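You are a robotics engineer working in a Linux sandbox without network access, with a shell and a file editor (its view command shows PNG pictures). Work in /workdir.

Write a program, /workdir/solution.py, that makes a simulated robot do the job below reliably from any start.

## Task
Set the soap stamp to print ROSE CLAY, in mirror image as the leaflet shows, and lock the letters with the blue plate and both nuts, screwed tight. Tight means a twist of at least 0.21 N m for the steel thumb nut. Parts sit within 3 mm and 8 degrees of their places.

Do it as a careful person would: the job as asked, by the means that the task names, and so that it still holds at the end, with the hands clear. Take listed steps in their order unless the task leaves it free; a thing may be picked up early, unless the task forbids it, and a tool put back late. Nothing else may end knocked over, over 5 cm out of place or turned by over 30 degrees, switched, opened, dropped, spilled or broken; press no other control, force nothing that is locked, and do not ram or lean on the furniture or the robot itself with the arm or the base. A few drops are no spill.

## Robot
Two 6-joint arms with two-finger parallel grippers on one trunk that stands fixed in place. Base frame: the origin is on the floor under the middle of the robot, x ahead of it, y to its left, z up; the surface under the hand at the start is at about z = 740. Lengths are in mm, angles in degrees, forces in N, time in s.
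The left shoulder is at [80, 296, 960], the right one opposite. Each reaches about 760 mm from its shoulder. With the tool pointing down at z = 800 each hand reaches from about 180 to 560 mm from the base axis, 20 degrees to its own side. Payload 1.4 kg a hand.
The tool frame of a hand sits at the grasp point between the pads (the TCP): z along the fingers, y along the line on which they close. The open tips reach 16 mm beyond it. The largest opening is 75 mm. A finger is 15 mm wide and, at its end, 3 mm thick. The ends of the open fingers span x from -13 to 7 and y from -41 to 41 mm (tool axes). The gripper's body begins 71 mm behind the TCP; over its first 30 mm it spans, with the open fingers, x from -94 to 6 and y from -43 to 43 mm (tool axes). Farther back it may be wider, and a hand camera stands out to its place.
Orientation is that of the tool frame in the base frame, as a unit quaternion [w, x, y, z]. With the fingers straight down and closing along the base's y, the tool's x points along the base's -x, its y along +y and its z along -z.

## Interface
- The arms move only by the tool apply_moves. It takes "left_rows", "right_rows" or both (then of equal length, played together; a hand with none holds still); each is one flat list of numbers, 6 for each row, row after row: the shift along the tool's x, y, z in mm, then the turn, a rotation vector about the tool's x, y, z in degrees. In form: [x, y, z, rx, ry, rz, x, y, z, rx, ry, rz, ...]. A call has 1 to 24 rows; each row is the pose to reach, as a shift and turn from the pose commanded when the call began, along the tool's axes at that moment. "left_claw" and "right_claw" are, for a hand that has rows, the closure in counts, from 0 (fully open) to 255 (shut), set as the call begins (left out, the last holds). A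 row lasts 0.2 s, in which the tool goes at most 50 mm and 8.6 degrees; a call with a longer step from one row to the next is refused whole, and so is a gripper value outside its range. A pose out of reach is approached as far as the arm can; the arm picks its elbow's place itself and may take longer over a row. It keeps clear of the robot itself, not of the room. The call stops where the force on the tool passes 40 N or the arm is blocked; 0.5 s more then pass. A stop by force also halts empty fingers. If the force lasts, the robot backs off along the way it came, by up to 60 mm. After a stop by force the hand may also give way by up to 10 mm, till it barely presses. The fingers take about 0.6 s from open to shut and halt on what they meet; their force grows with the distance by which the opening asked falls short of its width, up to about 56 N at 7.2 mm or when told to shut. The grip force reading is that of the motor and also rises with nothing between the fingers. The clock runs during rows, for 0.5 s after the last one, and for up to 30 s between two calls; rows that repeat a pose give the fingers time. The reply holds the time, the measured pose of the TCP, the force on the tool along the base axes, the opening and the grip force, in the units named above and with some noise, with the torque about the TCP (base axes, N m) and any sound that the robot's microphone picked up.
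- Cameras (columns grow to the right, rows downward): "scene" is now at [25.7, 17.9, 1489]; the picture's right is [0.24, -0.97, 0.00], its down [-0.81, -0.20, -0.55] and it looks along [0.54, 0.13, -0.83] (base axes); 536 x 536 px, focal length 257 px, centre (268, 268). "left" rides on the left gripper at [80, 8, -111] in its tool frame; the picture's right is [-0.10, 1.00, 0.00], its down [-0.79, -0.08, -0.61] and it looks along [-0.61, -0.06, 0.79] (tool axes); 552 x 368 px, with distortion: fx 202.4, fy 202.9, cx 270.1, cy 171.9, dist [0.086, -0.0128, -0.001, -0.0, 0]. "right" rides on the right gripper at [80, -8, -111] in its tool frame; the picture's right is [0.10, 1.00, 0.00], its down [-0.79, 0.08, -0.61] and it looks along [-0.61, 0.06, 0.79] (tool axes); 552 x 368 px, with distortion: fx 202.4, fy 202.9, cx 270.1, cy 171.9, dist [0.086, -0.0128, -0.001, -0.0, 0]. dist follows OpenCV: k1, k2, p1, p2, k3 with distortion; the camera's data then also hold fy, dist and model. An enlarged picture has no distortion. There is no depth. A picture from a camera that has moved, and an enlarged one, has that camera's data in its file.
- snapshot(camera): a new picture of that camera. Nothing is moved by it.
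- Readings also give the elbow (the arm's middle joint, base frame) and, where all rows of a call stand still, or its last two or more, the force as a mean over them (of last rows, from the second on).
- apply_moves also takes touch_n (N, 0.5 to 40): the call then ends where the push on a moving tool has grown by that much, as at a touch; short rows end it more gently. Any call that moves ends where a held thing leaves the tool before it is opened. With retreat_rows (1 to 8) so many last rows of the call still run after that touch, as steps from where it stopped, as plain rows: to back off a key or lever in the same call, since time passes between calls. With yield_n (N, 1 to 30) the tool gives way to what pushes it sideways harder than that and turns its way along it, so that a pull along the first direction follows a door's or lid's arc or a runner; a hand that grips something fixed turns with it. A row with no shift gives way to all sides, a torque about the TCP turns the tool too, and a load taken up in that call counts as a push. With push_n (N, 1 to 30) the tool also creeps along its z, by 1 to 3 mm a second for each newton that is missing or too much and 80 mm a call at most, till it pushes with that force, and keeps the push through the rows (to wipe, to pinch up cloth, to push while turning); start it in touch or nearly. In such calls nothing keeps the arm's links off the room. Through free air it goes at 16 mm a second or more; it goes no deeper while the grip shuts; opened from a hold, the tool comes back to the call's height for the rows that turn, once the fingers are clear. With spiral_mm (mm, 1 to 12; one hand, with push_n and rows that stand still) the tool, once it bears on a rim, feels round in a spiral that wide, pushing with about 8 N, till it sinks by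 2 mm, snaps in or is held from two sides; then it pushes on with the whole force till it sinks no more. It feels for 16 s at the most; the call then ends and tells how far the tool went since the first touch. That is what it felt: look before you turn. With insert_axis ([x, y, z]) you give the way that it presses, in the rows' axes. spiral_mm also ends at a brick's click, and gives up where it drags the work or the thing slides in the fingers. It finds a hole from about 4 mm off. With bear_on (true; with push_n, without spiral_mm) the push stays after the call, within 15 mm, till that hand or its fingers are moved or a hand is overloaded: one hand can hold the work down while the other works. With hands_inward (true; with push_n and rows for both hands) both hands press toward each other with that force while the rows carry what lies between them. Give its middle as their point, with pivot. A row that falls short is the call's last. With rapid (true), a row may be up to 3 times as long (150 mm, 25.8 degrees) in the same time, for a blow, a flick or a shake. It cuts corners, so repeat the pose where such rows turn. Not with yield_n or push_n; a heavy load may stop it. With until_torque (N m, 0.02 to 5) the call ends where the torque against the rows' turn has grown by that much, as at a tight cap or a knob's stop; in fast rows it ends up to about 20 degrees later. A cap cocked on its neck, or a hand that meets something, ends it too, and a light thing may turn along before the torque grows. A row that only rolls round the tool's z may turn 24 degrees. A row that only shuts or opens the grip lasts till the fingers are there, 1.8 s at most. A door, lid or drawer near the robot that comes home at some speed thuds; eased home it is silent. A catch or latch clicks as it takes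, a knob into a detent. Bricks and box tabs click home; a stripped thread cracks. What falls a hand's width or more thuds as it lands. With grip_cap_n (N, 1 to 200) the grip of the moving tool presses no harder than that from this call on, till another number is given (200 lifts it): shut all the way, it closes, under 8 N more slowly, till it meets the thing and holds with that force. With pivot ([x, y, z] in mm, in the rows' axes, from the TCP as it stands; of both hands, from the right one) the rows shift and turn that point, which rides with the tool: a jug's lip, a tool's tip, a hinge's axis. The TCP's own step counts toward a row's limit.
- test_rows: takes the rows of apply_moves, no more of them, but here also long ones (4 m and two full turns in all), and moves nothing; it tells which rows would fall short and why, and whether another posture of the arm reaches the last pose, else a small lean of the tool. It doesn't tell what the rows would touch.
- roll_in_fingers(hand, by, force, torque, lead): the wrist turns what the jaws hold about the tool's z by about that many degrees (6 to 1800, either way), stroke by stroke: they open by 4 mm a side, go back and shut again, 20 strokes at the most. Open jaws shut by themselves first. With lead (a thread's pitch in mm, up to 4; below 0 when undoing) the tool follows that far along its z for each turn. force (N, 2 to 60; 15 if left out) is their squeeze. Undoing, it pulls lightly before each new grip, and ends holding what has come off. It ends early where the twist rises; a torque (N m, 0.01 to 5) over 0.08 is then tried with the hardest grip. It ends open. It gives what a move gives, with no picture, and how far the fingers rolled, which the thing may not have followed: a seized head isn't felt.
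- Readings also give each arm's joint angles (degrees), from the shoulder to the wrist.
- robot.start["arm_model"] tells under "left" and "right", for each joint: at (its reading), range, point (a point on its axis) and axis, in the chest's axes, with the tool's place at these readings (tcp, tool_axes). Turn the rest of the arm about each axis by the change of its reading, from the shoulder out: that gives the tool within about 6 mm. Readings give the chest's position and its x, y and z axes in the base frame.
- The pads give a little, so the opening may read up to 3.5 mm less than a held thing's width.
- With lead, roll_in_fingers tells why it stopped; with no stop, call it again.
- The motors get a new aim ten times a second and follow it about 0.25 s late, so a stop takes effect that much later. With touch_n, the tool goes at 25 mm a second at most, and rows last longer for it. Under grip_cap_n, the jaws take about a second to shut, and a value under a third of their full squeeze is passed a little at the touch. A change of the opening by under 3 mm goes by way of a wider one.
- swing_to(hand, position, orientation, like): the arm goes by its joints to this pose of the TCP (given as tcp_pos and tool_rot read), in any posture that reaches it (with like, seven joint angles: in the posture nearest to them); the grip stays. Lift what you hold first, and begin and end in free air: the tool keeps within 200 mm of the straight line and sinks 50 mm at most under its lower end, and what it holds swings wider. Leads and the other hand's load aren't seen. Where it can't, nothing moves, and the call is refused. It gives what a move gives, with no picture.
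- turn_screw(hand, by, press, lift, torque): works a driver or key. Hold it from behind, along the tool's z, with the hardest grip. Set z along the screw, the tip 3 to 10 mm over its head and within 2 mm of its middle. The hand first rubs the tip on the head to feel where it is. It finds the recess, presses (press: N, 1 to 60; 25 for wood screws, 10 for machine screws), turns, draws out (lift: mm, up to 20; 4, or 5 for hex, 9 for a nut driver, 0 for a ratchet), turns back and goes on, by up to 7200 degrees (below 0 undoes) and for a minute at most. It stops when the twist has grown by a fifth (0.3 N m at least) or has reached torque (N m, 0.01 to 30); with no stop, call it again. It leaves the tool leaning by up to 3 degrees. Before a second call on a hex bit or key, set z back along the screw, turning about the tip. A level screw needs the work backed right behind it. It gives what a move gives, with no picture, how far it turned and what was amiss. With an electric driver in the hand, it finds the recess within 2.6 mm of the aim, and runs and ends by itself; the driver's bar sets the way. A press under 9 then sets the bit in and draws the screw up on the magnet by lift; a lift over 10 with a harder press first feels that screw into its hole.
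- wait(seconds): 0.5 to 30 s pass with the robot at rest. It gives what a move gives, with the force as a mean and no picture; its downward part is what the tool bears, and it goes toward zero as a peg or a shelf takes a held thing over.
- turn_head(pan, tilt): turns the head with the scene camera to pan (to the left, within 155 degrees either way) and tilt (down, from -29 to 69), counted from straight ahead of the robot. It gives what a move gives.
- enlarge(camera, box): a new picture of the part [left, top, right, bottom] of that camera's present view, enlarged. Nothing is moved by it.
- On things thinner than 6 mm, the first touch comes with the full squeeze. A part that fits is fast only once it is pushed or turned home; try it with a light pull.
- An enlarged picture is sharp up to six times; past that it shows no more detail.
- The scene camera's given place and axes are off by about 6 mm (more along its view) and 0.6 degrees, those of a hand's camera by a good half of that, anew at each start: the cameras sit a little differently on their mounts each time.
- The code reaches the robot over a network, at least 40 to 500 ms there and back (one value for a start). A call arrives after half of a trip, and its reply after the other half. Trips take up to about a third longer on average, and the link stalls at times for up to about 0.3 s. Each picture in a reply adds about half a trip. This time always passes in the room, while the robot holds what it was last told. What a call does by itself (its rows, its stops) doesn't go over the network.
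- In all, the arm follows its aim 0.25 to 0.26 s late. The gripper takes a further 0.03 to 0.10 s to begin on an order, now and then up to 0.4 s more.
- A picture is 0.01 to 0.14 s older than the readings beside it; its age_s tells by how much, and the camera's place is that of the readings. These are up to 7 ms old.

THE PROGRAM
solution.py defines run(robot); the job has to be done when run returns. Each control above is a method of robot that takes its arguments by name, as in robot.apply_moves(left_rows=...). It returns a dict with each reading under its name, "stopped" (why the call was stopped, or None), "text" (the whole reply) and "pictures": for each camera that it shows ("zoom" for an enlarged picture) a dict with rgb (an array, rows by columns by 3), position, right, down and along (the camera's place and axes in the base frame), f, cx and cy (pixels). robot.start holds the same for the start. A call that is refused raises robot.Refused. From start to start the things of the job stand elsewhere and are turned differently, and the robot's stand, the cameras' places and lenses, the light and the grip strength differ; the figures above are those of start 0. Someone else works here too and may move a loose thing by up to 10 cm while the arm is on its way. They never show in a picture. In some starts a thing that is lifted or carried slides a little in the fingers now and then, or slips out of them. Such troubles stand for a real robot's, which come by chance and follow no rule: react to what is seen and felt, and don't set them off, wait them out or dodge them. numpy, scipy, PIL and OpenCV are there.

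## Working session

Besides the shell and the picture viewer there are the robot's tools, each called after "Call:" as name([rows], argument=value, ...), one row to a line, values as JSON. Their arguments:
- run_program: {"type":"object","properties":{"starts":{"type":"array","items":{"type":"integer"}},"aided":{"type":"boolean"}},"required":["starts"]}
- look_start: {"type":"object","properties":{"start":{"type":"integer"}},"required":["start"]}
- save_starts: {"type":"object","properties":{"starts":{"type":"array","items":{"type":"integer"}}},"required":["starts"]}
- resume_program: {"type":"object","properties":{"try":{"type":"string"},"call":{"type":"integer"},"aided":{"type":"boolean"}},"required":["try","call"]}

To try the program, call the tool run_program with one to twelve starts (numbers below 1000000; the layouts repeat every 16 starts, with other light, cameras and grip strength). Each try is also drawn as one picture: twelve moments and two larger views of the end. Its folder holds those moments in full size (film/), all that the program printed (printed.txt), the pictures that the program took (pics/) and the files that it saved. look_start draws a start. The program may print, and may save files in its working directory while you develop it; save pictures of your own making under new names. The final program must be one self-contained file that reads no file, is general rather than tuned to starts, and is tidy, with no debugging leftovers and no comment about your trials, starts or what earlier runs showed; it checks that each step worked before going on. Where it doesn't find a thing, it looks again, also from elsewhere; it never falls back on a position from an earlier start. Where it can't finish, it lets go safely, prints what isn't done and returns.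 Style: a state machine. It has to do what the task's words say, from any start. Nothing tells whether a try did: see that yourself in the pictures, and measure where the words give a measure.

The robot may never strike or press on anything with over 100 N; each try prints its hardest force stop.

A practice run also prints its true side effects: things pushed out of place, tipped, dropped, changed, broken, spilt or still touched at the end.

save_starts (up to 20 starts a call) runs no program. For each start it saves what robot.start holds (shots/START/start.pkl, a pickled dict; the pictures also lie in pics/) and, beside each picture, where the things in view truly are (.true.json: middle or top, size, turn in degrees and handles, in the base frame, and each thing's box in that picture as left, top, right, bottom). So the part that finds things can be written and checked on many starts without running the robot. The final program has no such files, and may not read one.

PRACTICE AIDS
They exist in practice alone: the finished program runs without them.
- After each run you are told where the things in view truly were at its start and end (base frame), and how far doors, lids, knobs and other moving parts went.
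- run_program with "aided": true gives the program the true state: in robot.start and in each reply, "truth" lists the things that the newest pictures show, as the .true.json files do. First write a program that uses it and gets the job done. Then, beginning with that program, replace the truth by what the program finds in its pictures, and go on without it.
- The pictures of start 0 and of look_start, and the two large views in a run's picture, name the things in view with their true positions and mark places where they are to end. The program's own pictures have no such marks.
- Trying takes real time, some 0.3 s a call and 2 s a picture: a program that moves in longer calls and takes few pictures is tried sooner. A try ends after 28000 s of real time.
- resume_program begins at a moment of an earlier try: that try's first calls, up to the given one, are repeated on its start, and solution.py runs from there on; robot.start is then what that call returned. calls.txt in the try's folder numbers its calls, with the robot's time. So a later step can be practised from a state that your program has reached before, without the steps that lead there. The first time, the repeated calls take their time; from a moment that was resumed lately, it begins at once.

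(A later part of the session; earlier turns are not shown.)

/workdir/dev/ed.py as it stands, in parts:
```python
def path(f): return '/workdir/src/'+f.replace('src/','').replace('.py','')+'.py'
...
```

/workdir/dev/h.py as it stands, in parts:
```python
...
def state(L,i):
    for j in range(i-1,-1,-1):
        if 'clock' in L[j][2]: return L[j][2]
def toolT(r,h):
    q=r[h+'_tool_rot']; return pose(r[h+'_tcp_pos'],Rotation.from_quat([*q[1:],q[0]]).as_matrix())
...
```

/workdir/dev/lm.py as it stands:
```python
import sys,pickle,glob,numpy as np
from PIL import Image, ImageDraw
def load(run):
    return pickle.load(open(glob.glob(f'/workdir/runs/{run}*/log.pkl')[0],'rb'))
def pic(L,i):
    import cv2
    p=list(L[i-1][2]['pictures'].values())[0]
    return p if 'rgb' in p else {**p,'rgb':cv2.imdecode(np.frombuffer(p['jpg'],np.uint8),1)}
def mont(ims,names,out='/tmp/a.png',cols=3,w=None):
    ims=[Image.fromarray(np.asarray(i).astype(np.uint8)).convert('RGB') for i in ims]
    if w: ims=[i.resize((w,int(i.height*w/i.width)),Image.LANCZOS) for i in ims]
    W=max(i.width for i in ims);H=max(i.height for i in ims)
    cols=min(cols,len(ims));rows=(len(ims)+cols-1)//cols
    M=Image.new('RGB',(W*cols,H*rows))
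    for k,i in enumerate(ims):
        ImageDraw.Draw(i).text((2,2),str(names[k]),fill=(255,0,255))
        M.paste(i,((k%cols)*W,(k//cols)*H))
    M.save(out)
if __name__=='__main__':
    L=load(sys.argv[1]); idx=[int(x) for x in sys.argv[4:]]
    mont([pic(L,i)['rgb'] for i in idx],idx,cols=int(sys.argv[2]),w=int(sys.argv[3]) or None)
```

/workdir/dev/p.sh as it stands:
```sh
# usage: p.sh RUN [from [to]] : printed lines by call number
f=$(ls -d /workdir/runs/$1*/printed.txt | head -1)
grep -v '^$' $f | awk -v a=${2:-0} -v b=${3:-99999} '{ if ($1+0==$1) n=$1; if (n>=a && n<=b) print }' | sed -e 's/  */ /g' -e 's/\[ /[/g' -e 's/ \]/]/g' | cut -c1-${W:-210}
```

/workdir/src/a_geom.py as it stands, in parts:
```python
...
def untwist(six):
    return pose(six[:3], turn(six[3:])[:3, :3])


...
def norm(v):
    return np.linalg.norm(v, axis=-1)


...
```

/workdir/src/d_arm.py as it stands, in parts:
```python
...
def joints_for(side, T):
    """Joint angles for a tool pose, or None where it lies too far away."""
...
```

View /tmp/a.png

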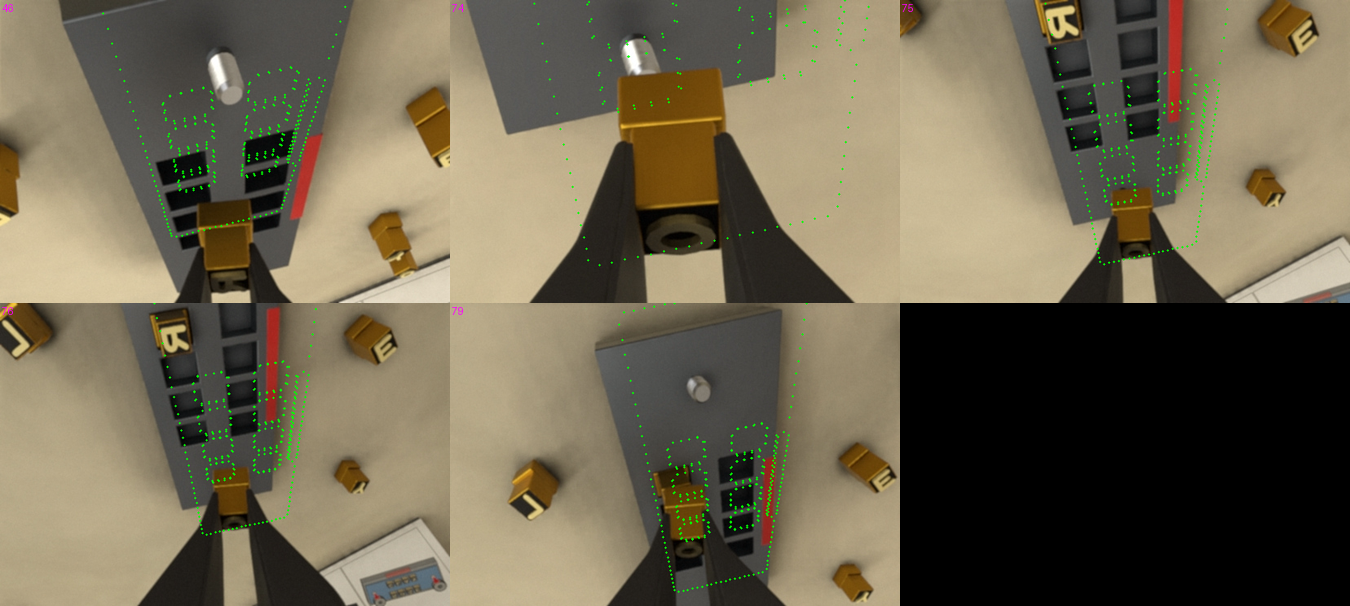

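```bash
cd /workdir && python3 - <<'E'
import sys; sys.path.insert(0,'dev')
from h import *
L=load('022_start10')
for i in range(68,87):
    c,a,r=L[i-1]
    print(i,c,r.get('clock'),r.get('left_tcp_pos'),[(t['name'],t['centre'],t['yaw'],t.get('tilt')) for t in r.get('truth',[]) if t['name'] in('letter o block','stamp holder','letter r block')])
r=L[74][2]; print(r['text'][:600]); print({k:v for k,v in r['pictures']['zoom'].items() if k!='jpg'})
E
ls runs/022_start10 runs/022_start10/pics | head -40
```

```text
68 enlarge None None [('stamp holder', [426.0, 177.0, 759.0], 148.0, 0), ('letter r block', [392.0, 177.0, 766.0], 148.0, 0), ('letter o block', [625.0, 217.0, 755.0], -162.0, 0)]
69 apply_moves 80.0 [632.6, 211.5, 791.4] [('stamp holder', [426.0, 177.0, 759.0], 148.0, 0), ('letter r block', [392.0, 177.0, 766.0], 148.0, 0), ('letter o block', [625.0, 217.0, 755.0], -162.0, 0)]
70 apply_moves 81.1 [631.1, 211.9, 782.8] [('stamp holder', [426.0, 177.0, 759.0], 148.0, 0), ('letter r block', [392.0, 177.0, 766.0], 148.0, 0), ('letter o block', [625.0, 217.0, 755.0], -162.0, 0)]
71 apply_moves 82.0 [631.6, 212.6, 785.7] [('stamp holder', [426.0, 177.0, 759.0], 148.0, 0), ('letter r block', [392.0, 177.0, 766.0], 148.0, 0), ('letter o block', [625.0, 217.0, 755.0], -162.0, 0)]
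72 apply_moves 84.5 [632.0, 213.2, 865.0] [('stamp holder', [426.0, 177.0, 759.0], 148.0, 0), ('letter r block', [392.0, 177.0, 766.0], 148.0, 0), ('letter o block', [609.0, 220.0, 817.0], -161.0, 2)]
73 apply_moves 87.3 [417.5, 152.1, 831.8] [('stamp holder', [426.0, 177.0, 759.0], 148.0, 0), ('letter r block', [392.0, 177.0, 766.0], 148.0, 0), ('letter o block', [460.0, 150.0, 840.0], 150.0, 13)]
74 enlarge None None [('stamp holder', [426.0, 177.0, 759.0], 148.0, 0), ('letter r block', [392.0, 177.0, 766.0], 148.0, 0), ('letter o block', [458.0, 151.0, 838.0], 150.0, 13)]
75 enlarge None None [('stamp holder', [426.0, 177.0, 759.0], 148.0, 0), ('letter r block', [392.0, 177.0, 766.0], 148.0, 0), ('letter o block', [453.0, 153.0, 834.0], 150.0, 13)]
76 enlarge None None [('stamp holder', [426.0, 177.0, 759.0], 148.0, 0), ('letter r block', [392.0, 177.0, 766.0], 148.0, 0), ('letter o block', [447.0, 156.0, 829.0], 150.0, 14)]
77 apply_moves 89.9 [391.1, 159.3, 820.0] [('stamp holder', [426.0, 177.0, 759.0], 148.0, 0), ('letter r block', [393.0, 177.0, 766.0], 148.0, 0), ('letter o block', [393.0, 177.0, 799.0], 147.0, 18)]
78 enlarge None None [('stamp holder', [426.0, 177.0, 759.0], 148.0, 0), ('letter r block', [393.0, 177.0, 766.0], 148.0, 0), ('letter o block', [393.0, 177.0, 799.0], 147.0, 18)]
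79 enlarge None None [('stamp holder', [426.0, 177.0, 759.0], 148.0, 0), ('letter r block', [393.0, 177.0, 766.0], 148.0, 0), ('letter o block', [393.0, 177.0, 799.0], 147.0, 18)]
80 apply_moves 91.8 [395.2, 160.2, 818.3] [('stamp holder', [426.0, 177.0, 759.0], 148.0, 0), ('letter r block', [393.0, 176.0, 767.0], 148.0, 4), ('letter o block', [398.0, 176.0, 799.0], 149.0, 18)]
81 enlarge None None [('stamp holder', [426.0, 177.0, 759.0], 148.0, 0), ('letter r block', [393.0, 176.0, 767.0], 148.0, 4), ('letter o block', [398.0, 176.0, 799.0], 149.0, 18)]
82 apply_moves 96.3 [402.6, 157.6, 792.5] [('stamp holder', [426.0, 177.0, 759.0], 148.0, 0), ('letter r block', [393.0, 177.0, 767.0], 147.0, 2), ('letter o block', [409.0, 167.0, 766.0], 147.0, 0)]
83 apply_moves 97.3 [405.0, 156.8, 793.5] [('stamp holder', [426.0, 177.0, 759.0], 148.0, 0), ('letter r block', [393.0, 177.0, 767.0], 147.0, 1), ('letter o block', [409.0, 167.0, 766.0], 147.0, 0)]
84 apply_moves 99.5 [399.7, 157.3, 835.7] [('stamp holder', [426.0, 177.0, 759.0], 148.0, 0), ('letter r block', [393.0, 177.0, 766.0], 148.0, 0), ('letter o block', [409.0, 167.0, 766.0], 147.0, 0)]
85 enlarge None None [('stamp holder', [426.0, 177.0, 759.0], 148.0, 0), ('letter r block', [393.0, 177.0, 766.0], 148.0, 0), ('letter o block', [409.0, 167.0, 766.0], 147.0, 0)]
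86 apply_moves 100.6 [399.4, 157.1, 834.5] [('stamp holder', [426.0, 177.0, 759.0], 148.0, 0), ('letter r block', [393.0, 177.0, 766.0], 148.0, 0), ('letter o block', [409.0, 167.0, 766.0], 147.0, 0)]
1.95 times; it has an f, cx and cy of its own
{'position': array([322.9, 196. , 922. ]), 'right': array([0.58, 0.79, 0.21]), 'down': array([ 0.43, -0.52,  0.74]), 'along': array([ 0.69, -0.34, -0.64]), 'f': 393.8, 'cx': 275.2, 'cy': 320.2, 'age_s': 0.021}
runs/022_start10:
calls.txt
film
film.png
log.pkl
pics
printed.txt
solution.py
start.pkl

runs/022_start10/pics:
000_left.json
000_left.png
000_right.json
000_right.png
000_scene.json
000_scene.png
001_left.json
001_left.png
002_right.json
002_right.png
004_zoom.json
004_zoom.png
007_zoom.json
007_zoom.png
009_scene.json
009_scene.png
010_zoom.json
010_zoom.png
011_zoom.json
011_zoom.png
012_zoom.json
012_zoom.png
013_zoom.json
013_zoom.png
014_zoom.json
014_zoom.png
015_zoom.json
015_zoom.png
016_zoom.json
```

```bash
cd /workdir && cat > dev/drift.py <<'E'
import sys; sys.path.insert(0,'/workdir/dev')
from h import *
for run in sys.argv[1:]:
    L=load(run); last=None; prev=None; n=0; big=[]
    for i,(c,a,r) in enumerate(L,1):
        if 'clock' in r: last=r
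        if last is None: continue
        if c=='apply_moves': h='left' if 'left_rows' in a else 'right'; prev=None
        elif c!='enlarge' or a['camera']=='scene': continue
        if last[h+'_grip_force']<20 or last[h+'_opening']<5: continue
        R=toolT(last,h)
        ts=[t for t in r.get('truth',[]) if ('block' in t['name'] or 'nut' in t['name'] or 'keeper' in t['name']) and norm(np.array(t['centre'])-R[:3,3])<90 and t['centre'][2]>781]
        if not ts: continue
        t=min(ts,key=lambda t:norm(np.array(t['centre'])-R[:3,3])); p=np.array(t['centre'])
        if prev is not None and prev[0]==t['name']:
            n+=1
            if norm(p-prev[1])>1.8: big.append((i,t['name'][:8],(p-prev[1]).tolist()))
        prev=(t['name'],p)
    print(run,n,big)
E
python3 dev/drift.py 022_start0 022_start5 022_start10 022_start14 020_start10 020_start7 018_start10 018_start7; sed -n 68,80p runs/022_start10/calls.txt | cut -c1-250; python3 - <<'E'
import sys; sys.path.insert(0,'/workdir/dev')
from h import *
L=load('022_start10')
for i in (53,54,72,73,77):
    c,a,r=L[i-1]; print(i); C=toolT(state(L,i-1),'left')
    for x in np.array(a['left_rows']).reshape(-1,6): P=C@untwist(x); print('  ',P[:3,3].round(0),joints_for(1,P).round(0) if joints_for(1,P) is not None else None)
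    print('  end',r['left_tcp_pos'],r['left_joint angles'],r['left_ft_force'])
E
```

```text
022_start0 36 []
022_start5 35 []
022_start10 10 [(74, 'letter o', [-2.0, 1.0, -2.0]), (75, 'letter o', [-5.0, 2.0, -4.0]), (76, 'letter o', [-6.0, 3.0, -5.0])]
022_start14 38 []
020_start10 50 [(186, 'letter a', [-4.0, 1.0, -2.0])]
020_start7 12 []
018_start10 154 []
018_start7 155 []
68 78.1 s enlarge
69 80.0 s apply_moves
70 81.1 s apply_moves
71 82.0 s apply_moves
72 84.5 s apply_moves
73 87.3 s apply_moves
74 87.4 s enlarge
75 87.5 s enlarge
76 87.7 s enlarge
77 89.9 s apply_moves
78 90.0 s enlarge
79 90.1 s enlarge
80 91.8 s apply_moves
53
   [393. 166. 852.] [ 22.  13. 122.  20.  87.  -9.]
   [393. 166. 852.] [ 22.  13. 122.  20.  87.  -9.]
   [433. 164. 860.] [ 20.  20. 111.  24.  89.  -4.]
   [472. 165. 865.] [ 18.  26. 100.  29.  91.   2.]
   [509. 169. 868.] [17. 33. 88. 33. 93.  7.]
   [543. 176. 867.] [15. 40. 77. 38. 94. 12.]
   [573. 186. 865.] [13. 47. 66. 42. 96. 17.]
   [599. 198. 860.] [11. 54. 54. 47. 98. 22.]
   [621. 213. 853.] [ 10.  61.  43.  52. 100.  27.]
   [621. 213. 853.] [ 10.  61.  43.  52. 100.  27.]
   [621. 213. 819.] [ 10.  62.  49.  45. 100.  27.]
   [621. 213. 819.] [ 10.  62.  49.  45. 100.  27.]
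   [621. 213. 819.] [ 10.  62.  49.  45. 100.  27.]
  end [613.3, 212.1, 808.2] [9.8, 61.7, 0.0, 51.1, 44.1, 99.3, 26.9] [-5.1, 0.9, -1.1]
54
   [621. 210. 818.] [ 10.  62.  49.  45. 100.  27.]
   [621. 210. 818.] [ 10.  62.  49.  45. 100.  27.]
   [621. 210. 818.] [ 10.  62.  49.  45. 100.  27.]
  end [628.7, 208.5, 830.1] [9.9, 61.5, 0.0, 47.2, 44.7, 99.5, 27.1] [-5.0, 0.5, -0.2]
72
   [632. 213. 786.] [  9.  67.  45.  42. 100.  27.]
   [632. 213. 786.] [  9.  67.  45.  42. 100.  27.]
   [632. 213. 786.] [  9.  67.  45.  42. 100.  27.]
   [632. 213. 792.] [  9.  67.  45.  44. 100.  27.]
   [632. 213. 799.] [  9.  67.  44.  45. 100.  27.]
   [632. 213. 806.] [  9.  66.  43.  46. 100.  27.]
   [632. 213. 851.] [  9.  66.  33.  56. 100.  27.]
   [632. 213. 851.] [  9.  66.  33.  56. 100.  27.]
  end [632.0, 213.2, 865.0] [9.4, 63.3, 0.0, 35.9, 54.7, 99.6, 27.5] [-14.1, 2.6, -2.3]
73
   [609. 195. 868.] [ 12.  58.  45.  52. 100.  23.]
   [582. 179. 869.] [ 15.  52.  55.  50. 100.  18.]
   [552. 167. 870.] [ 17.  47.  64.  48. 100.  13.]
   [521. 158. 870.] [ 20.  42.  73.  46. 100.   8.]
   [487. 152. 869.] [ 23.  36.  82.  44. 100.   4.]
   [452. 150. 866.] [ 25.  31.  92.  41. 100.  -1.]
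   [416. 152. 862.] [ 28.  25. 101.  39. 101.  -6.]
   [416. 152. 862.] [ 28.  25. 101.  39. 101.  -6.]
   [416. 152. 837.] [ 28.  28. 104.  34. 101.  -6.]
   [416. 152. 837.] [ 28.  28. 104.  34. 101.  -6.]
   [416. 152. 837.] [ 28.  28. 104.  34. 101.  -6.]
  end [417.5, 152.1, 831.8] [27.3, 29.3, 0.0, 102.3, 34.8, 99.7, -6.1] [3.2, -2.2, 1.3]
77
   [418. 152. 860.] [ 27.  27.  99.  40. 100.  -6.]
   [418. 152. 860.] [ 27.  27.  99.  40. 100.  -6.]
   [392. 158. 860.] [ 28.  22. 106.  39.  99.  -7.]
   [392. 158. 860.] [ 28.  22. 106.  39.  99.  -7.]
   [392. 158. 818.] [ 28.  27. 110.  30.  99.  -7.]
   [392. 158. 818.] [ 28.  27. 110.  30.  99.  -7.]
   [392. 158. 818.] [ 28.  27. 110.  30.  99.  -7.]
  end [391.1, 159.3, 820.0] [28.1, 26.3, 0.0, 110.0, 31.3, 99.2, -7.1] [0.2, 0.3, 3.9]
```

```bash
cd /workdir && cat > dev/tr.py <<'E'
import sys; sys.path.insert(0,'/workdir/dev')
from lm import *
L=load(sys.argv[1]); lo,hi=int(sys.argv[2]),int(sys.argv[3]); names=sys.argv[4:]
last=None
for i in range(lo,hi+1):
    c,a,r=L[i-1]
    s=' '.join(f"{t['name'].replace('letter ','').replace(' block','').split()[-1]}{[int(x) for x in t['centre']]}y{t['yaw']:.0f}t{t.get('tilt')}" for t in r.get('truth',[]) if any(n in t['name'] for n in names))
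    if s!=last: print(i,c[:5],s)
    last=s
E
python3 dev/tr.py 022_start10 99 113 's block'; python3 dev/lm.py 022_start10 3 450 100 105 108 109 111 112; echo; sh dev/p.sh 022_start0 217 232 | grep -v 'letter [ROSECLAY] .*brass\|innov\|STATE\| plate 0' | cut -c1-190; python3 dev/tr.py 022_start0 217 232 keeper rest;  sh dev/p.sh 022_start0 310 314 | grep -v 'letter [ROSECLAY] .*brass\|innov\|STATE\| plate 0' | cut -c1-190; python3 dev/tr.py 022_start0 310 330 nut;
```

```text
99 apply s[676, 65, 755]y112t0
103 apply s[673, 68, 804]y111t1
104 apply s[368, 38, 799]y29t6
106 apply s[371, 29, 762]y29t6
107 apply s[355, 56, 749]y27t97

217 SURVEY holder(465,269,740,132) plate(519,-95,756,56) rest(519,-95,740,56) R*(433,279,751,132) O*(446,265,751,132) S*(458,250,751,132) E*(471,236,751,132) C*(458,301,751,132) L*(471,287,7
217 MOVE plate right 3.05 tilt 10.0 [353.08 -2. 740. 0. 0. 90.]
218 351.3s r n16 {} [504.7 -103. 868.2] err [-0.2 -2.1 3.2] [0.1 -0.4 -0.1] F [1.5 0.7 1.1] op 75.0 {'stops so far': 1}
219 sight plate 45 0.88 194 [-6.84 -4.04 -5.15 0.31 0.82 0.23]
219 refit 0.88 [-0.21 -0.38 -0.65 0. 0. 0.14] errors [-0.42 6.28 4.47 0.6 -0.52 -0.08] true[2. 4.]-0
219 MOVE plate right 3.05 tilt 10.0 [353.08 -2. 740. 0. 0. 90.]
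220 355.2s r n10 {'right_claw': 0} [518.9 -97.7 806.8] err [1.2 -1. -0.2] [-0.2 -0.4 -0.4] F [0.6 0.2 1.2] op 75.0 {'stops so far': 1}
221 sight plate 15 0.98 207 [0.24 2.79 4.75 -0.1 1.18 -0.1]
221 refit 0.98 [0.22 1.23 2.07 0. 0. 0.14] errors [0.59 4.88 1.62 1.21 -1.14 0.09] true[1. 5.]-0
222 357.5s r n6 {} [515.4 -96.2 775.5] err [-0.5 -1.1 1.5] [-0. 0. 0.1] F [-1.8 -1.2 1.3] op 75.0 {'stops so far': 1}
223 358.6s r n2 {} [515.5 -96.3 772.4] err [-1.8 -1.6 0.1] [-0.1 0.2 -0.1] F [-2.9 -1.7 0.1] op 75.0 {'stops so far': 1}
224 361.2s r n9 {'grip_cap_n': 200, 'right_claw': 255} [512.9 -98. 840.] err [-4.1 -3.3 -13.5] [-0.8 1.8 0.1] F [-1.2 -0.5 -2.8] op 57.3 {'stops so far': 1}
225 364.3s r n12 {} [357.4 -2.8 803.7] err [4.3 2.3 8.7] [0.3 -1.1 -0.1] F [-1. -0.4 0.1] op 57.0 {'stops so far': 1}
227 367.4s r n7 {} [355.4 -0.9 764.7] err [4.7 5.5 10.7] [0.9 -1.3 0.] F [-0.9 0.8 3.1] op 17.4 {'stops so far': 1}
228 368.4s r n2 {} [355.8 -2. 764.6] err [7.5 8.8 12.3] [1.5 -1.8 -0.1] F [1.1 1.8 2.7] op 17.3 {'stops so far': 1}
229 369.5s r n2 {} [355.8 -2.2 764.5] err [8.9 9.1 12.2] [1.6 -2. -0.1] F [0.9 3.1 3.] op 17.3 {'stops so far': 1}
set_down: plate does not get down to the table
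230 370.5s r n2 {} [355.3 -1.5 766.] err [-0.5 0.7 1.5] [0.1 -0.3 0.1] F [1.9 1.5 -3.4] op 17.3 {'stops so far': 1}
231 373.0s r n8 {'right_claw': 162} [355.7 -1.7 855.2] err [0.2 0.7 1.7] [0.6 -0.7 0.2] F [-1. 0.2 -0.8] op 27.4 {'stops so far': 1}
232 376.9s r n16 {'right_claw': 0} [251.1 -480.5 960.4] err [1.1 -0.4 0.4] [0.5 -0.6 -0.1] F [3.8 -3. 0.4] op 75.0 {'stops so far': 1}
217 enlar plate[517, -99, 759]y-124t0
218 apply plate[517, -99, 759]y-124t0 rest[517, -99, 748]y-124t0
224 apply plate[513, -101, 826]y-124t2 rest[517, -99, 748]y-124t0
225 apply plate[356, -2, 786]y-90t1 rest[517, -99, 748]y-124t0
227 apply plate[355, -3, 743]y-90t0 rest[517, -99, 748]y-124t0
230 apply plate[355, -4, 744]y-90t0 rest[517, -99, 748]y-124t0
231 apply plate[355, -3, 743]y-90t0 rest[517, -99, 748]y-124t0
232 apply plate[355, -3, 743]y-90t0
310 sight holder 8 0.97 101 [0.37 0.2 0.01 -0.22 0.14 -0.08]
310 refit 0.97 [0.22 0.19 0. 0. 0. 0.01] errors [-1.43 3.07 -1.3 -0.46 2.86 -2.78] true[1. 4.]0
310 stud 72.0 0.86 0.0 [-0.08 -0.18 0.89]
310 MOVE nut 2 left 0.12 tilt 10.0 None
311 568.6s l n18 {'left_claw': 85} [451. 47. 813.4] err [-0.4 -1.8 6.6] [-0.5 -0.5 0.1] F [-1.4 1. 1.5] op 50.2 {'stops so far': 1}
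312 sight nut 2 15 0.09 60 [9.63 7.4 6.1 -0.06 0.3 0.]
313 sight nut 2 40 0.32 60 [39.13 7.59 11.35 -0.56 0.94 0.]
pick: nut 2 is not where it was
314 571.5s l n8 {'left_claw': 50} [451.2 48. 847.9] err [-0.2 0.3 -2.5] [0. 0.1 -0.1] F [-0.1 -0.1 -0.1] op 60.2 {'stops so far': 1}
310 enlar nut[412, 318, 778]y25t0 nut[450, 45, 749]y-165t0
311 apply nut[412, 318, 778]y25t0 nut[513, 66, 749]y-164t0
312 enlar nut[412, 318, 778]y25t0 nut[515, 67, 749]y-164t0
329 apply nut[412, 318, 778]y25t0 nut[515, 66, 837]y-165t0
330 apply nut[412, 318, 778]y25t0 nut[510, 209, 810]y-75t0
```

View /tmp/a.png

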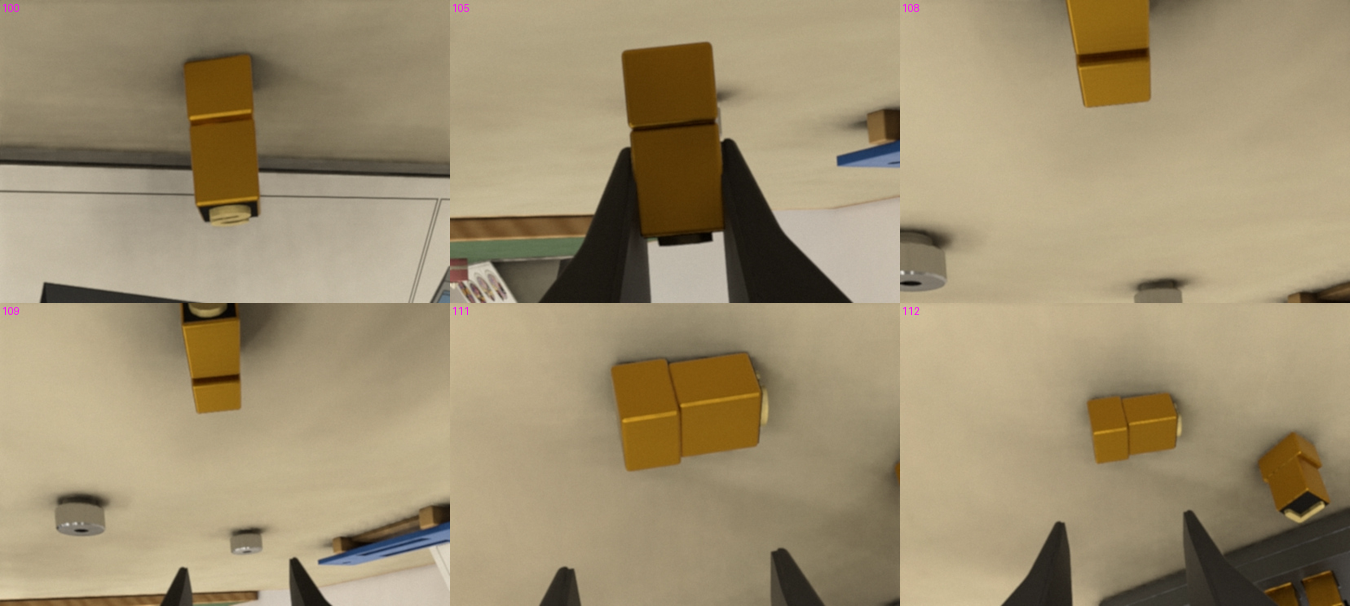

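```bash
cd /workdir && sh dev/p.sh 022_start14 179 219 | grep -v 'letter [ROSECLAY] .*brass\|innov\|STATE' | cut -c1-200; python3 dev/tr.py 022_start14 179 216 keeper holder; python3 - <<'E'
import sys; sys.path.insert(0,'/workdir/dev')
from h import *
L=load('022_start14')
for i in (190,191): print(i,L[i-1][2]['stopped'],[(t['name'][:8],t['centre'],t['tilt']) for t in L[i-1][2]['truth'] if t['tilt']>0])
E
```

```text
179 plate 0.93 [-233.46 -90.63 14.01 0.07 0.18 25.25]
179 SURVEY holder(455,50,740,91) plate(547,-182,756,116) rest(547,-182,740,116) R*(438,78,751,91) O*(438,59,751,91) S*(438,40,751,91) E*(438,21,751,91) C*(472,79,751,91) L*(472,60,751,91) A*(472,41,75
179 MOVE plate right 1.12 tilt 10.0 None
180 327.6s r n15 {'right_claw': 0} [533.4 -157.1 809.2] err [-1.4 0.6 2.2] [0.2 -0.2 -0.] F [1.2 0.4 0.9] op 75.1 
181 sight plate 15 0.98 224 [-4.67 4.57 -0.64 -0.06 0.02 -0.54]
181 refit 0.98 [-1.91 1.74 -0.46 0. 0. -0.43] errors [-0.22 6.98 -2.94 -1.64 2.16 1.54] true[1. 10.]0
182 330.1s r n7 {} [536.1 -159.5 773.4] err [0.6 1. 3.3] [0.2 -0.5 0.1] F [-3. -0.6 0.5] op 75.1 
183 331.2s r n2 {} [534.4 -159.6 770.5] err [0.7 1.5 1.8] [0.2 -0.3 0.1] F [1. 0.3 0.3] op 75.1 
184 333.7s r n8 {'grip_cap_n': 200, 'right_claw': 255} [532.1 -159.1 843.8] err [-1.8 1.9 -5.4] [-0.1 0.7 0.2] F [-9.2 -2. -2.1] op 57.2 
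185 337.3s r n14 {} [501.4 -69.3 853.] err [-2.3 -3.2 -5.8] [-0.4 0.9 -0.2] F [3.7 3.1 -0.8] op 57.2 
186 340.6s r n13 {} [502. 21. 830.] err [-1.9 -2.2 -3.2] [-0.5 1. -0.4] F [2.1 1.3 0.1] op 57.2 
187 held plate 0.79 207 [-0.59 -0.19 -0.72 0.36 0.35 -0.31] open 57.2
188 sight holder 12 0.97 31 [-0.77 0.25 -0.13 -0.09 0.13 -0.4]
188 refit 0.97 [-0.47 0.17 0. 0. 0. -0.39] errors [1.45 3.49 -4.43 -2.97 0.81 1.12] true[-2. 11.]0
189 343.2s r n6 {} [443.2 22. 816.4] err [-2. -1.6 -0.2] [0. 0.4 0.1] F [0. 0.2 -0.5] op 57.2 
189 hover est-plan [0.2 0.6 2.4] true-est [1.8 0.5 -0.4] tilt 22/21
190 348.8s r n24 {} [447.4 19.4 799.5] err [5.2 4.5 15.] [1. -1.7 0.1] F [3.6 6. 2.7] op 57.2 
191 351.7s r n23 {} [452.5 22.4 782.8] err [7.5 8.7 27.1] [1.3 -9.2 -0.2] F [-4.3 -3.8 0.8] op 57.2 stopped in row 12 (right hand): the force on the tool passed its limit at 40 N (the readin {'stops s
set_plate: stopped in row 12 (right hand): the force on the tool passed its limit at 40 N (the readings are from after the stop); the commanded pose is now the measured one
192 353.2s r n4 {} [449.7 19.1 840.5] err [-3. -3.5 -8.4] [-0.6 0.7 0.] F [-6.1 -5.2 -1.9] op 57.2 {'stops so far': '1, the hardest at 40 N'}
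193 357.6s r n18 {} [252.3 -479.4 955.] err [2.3 0.6 -4.9] [1.1 -0.5 0.4] F [2.2 -3.2 -0.1] op 57.2 {'stops so far': '1, the hardest at 40 N'}
203 SURVEY holder(455,50,740,91) rest(547,-182,740,116) R*(438,78,751,91) O*(438,59,751,91) S*(438,40,751,91) E*(438,21,751,91) C*(472,79,751,91) L*(472,60,751,91) A*(472,41,751,91) Y*(472,22,751,91) 
203 MOVE plate right 0.48 tilt 9.63 None
204 367.9s r n20 {} [502.6 22.4 833.2] err [-1.5 -0.3 -0.9] [-0.1 0.7 -0.] F [-0.9 -0.2 0.] op 57.2 {'stops so far': '1, the hardest at 40 N'}
205 held plate 0.83 207 [-0.1 0.01 0.83 0.12 1.21 -0.04] open 57.2
206 sight holder 12 0.96 32 [-1.35 -1.34 -0. 0.01 0.25 -0.55]
206 refit 0.97 [-1.22 -0.98 0. 0. 0. -0.55] errors [1.16 3.83 -4.39 -2.92 0.81 1.19] true[-1. 10.]0
207 370.5s r n6 {} [447. 22.8 816.4] err [1.2 1.3 2.1] [0.2 0. 0.3] F [-1. 0.9 0.3] op 57.2 {'stops so far': '1, the hardest at 40 N'}
207 hover est-plan [1.6 -2. 2.7] true-est [0.4 -1.9 -0.7] tilt 22/21
208 376.1s r n24 {} [447.2 19.2 799.] err [5.1 6. 14.5] [0.9 -1.5 0.2] F [-2.4 -2. 3.] op 57.2 {'stops so far': '1, the hardest at 40 N'}
209 381.3s r n23 {} [455.8 19.8 778.6] err [10.9 7.4 22.5] [1.3 -2.8 -0.1] F [-2.2 -1.6 5.3] op 57.2 {'stops so far': '1, the hardest at 40 N'}
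209 SUNK [1.69 -0.78 -0.33 -0.04 -0.73 -0.06]
210 382.4s r n2 {} [456.3 19.6 780.7] err [0.5 -0.2 2.1] [-0.2 0.1 0.] F [-4.5 -3.3 -1.5] op 57.2 {'stops so far': '1, the hardest at 40 N'}
211 384.8s r n7 {'right_claw': 10} [457.6 23.2 823.5] err [1.7 3.2 0.] [0.2 -0.4 0.1] F [10.6 7.3 -1.4] op 72.4 {'stops so far': '1, the hardest at 40 N'}
212 386.7s r n6 {'right_claw': 255} [458.7 43.5 814.6] err [2.6 -0.1 1.1] [-0.2 -0.5 0.2] F [-1.1 -0.6 0.5] op 0.0 {'stops so far': '1, the hardest at 40 N'}
213 sight holder 12 0.87 136 [-1.61 0.83 -0.1 1.6 0.35 0.12]
213 refit 0.86 [-1.21 0.34 0. 0. 0. 0.16] errors [1. 2.73 -4.55 -2.71 0.65 1.32] true[-1. 9.]0
214 389.0s r n6 {} [458. 44.2 795.6] err [4.3 1.7 8.1] [0.3 -1.2 -0.1] F [-0.5 -0.4 1.5] op 0.0 {'stops so far': '1, the hardest at 40 N'}
215 390.1s r n2 {} [454.8 41.3 787.9] err [3.3 0.6 5.4] [0.1 -0.6 0.] F [-3.4 -1.7 -0.2] op 0.0 {'stops so far': '1, the hardest at 40 N'}
216 395.6s r n24 {} [458.3 46.4 784.6] err [16.4 17. 27.4] [3.9 -3.7 0.1] F [-0.6 -0.6 4.9] op 0.0 {'stops so far': '1, the hardest at 40 N'}
216 PRESSED [-4.17 -2.6 0.38 0.44 -0.59 -0.15]
217 396.7s r n2 {} [459.8 47.8 788.9] err [1.5 1.3 4.3] [0.2 -0.3 0.2] F [-2.9 -1.9 -0.1] op 0.0 {'stops so far': '1, the hardest at 40 N'}
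218 398.2s r n4 {} [459.7 47.9 841.4] err [1.3 1.2 2.4] [0.3 -0.1 0.2] F [-0.6 0.5 -0.1] op 0.0 {'stops so far': '1, the hardest at 40 N'}
219 sight holder 8 0.98 130 [0.46 0.08 0.62 -0.51 0.09 -0.09]
219 refit 0.98 [0.8 0.24 0. 0. 0. -0.09] errors [1.12 2.78 -4.8 -2.66 0.65 1.32] true[-2. 9.]0
219 rim 0.98 79 [0. -0.08 0.35 0.01 0.05 0.] plate 0.98 [-0.21 0.11 23.09 -0.07 -0.16 -0.04]
219 plate height -0.27
219 MOVE nut 1 right 0.01 tilt 10.0 None
179 enlar holder[457, 39, 759]y90t0 plate[545, -194, 759]y-65t0
184 apply holder[457, 39, 759]y90t0 plate[543, -194, 831]y-65t1
185 apply holder[457, 39, 759]y90t0 plate[529, -69, 842]y24t8
186 apply holder[457, 39, 759]y90t0 plate[509, 38, 818]y90t21
189 apply holder[457, 39, 759]y90t0 plate[449, 41, 804]y90t21
190 apply holder[457, 39, 759]y90t0 plate[453, 39, 788]y90t22
191 apply holder[457, 39, 759]y90t0 plate[457, 40, 771]y89t6
192 apply holder[457, 39, 759]y90t0 plate[454, 37, 828]y90t5
193 apply holder[457, 39, 759]y90t0 plate[276, -478, 938]y0t7
204 apply holder[457, 39, 759]y90t0 plate[507, 41, 821]y91t21
207 apply holder[457, 39, 759]y90t0 plate[454, 41, 804]y90t21
208 apply holder[457, 39, 759]y90t0 plate[454, 38, 788]y90t21
209 apply holder[457, 39, 759]y90t0 plate[458, 39, 768]y90t0
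210 apply holder[457, 39, 759]y90t0 plate[458, 39, 769]y90t0
211 apply holder[457, 39, 759]y90t0 plate[458, 39, 767]y90t1
216 apply holder[457, 39, 759]y90t0 plate[457, 39, 766]y90t0
190 None [('letter r', [441.0, 68.0, 767.0], 1), ('letter s', [440.0, 30.0, 766.0], 1), ('letter e', [440.0, 11.0, 767.0], 2), ('keeper p', [453.0, 39.0, 788.0], 22)]
191 stopped in row 12 (right hand): the force on the tool passed its limit at 40 N (the readings are from after the stop); the commanded pose is now the measured one [('keeper p', [457.0, 40.0, 771.0], 6)]
```

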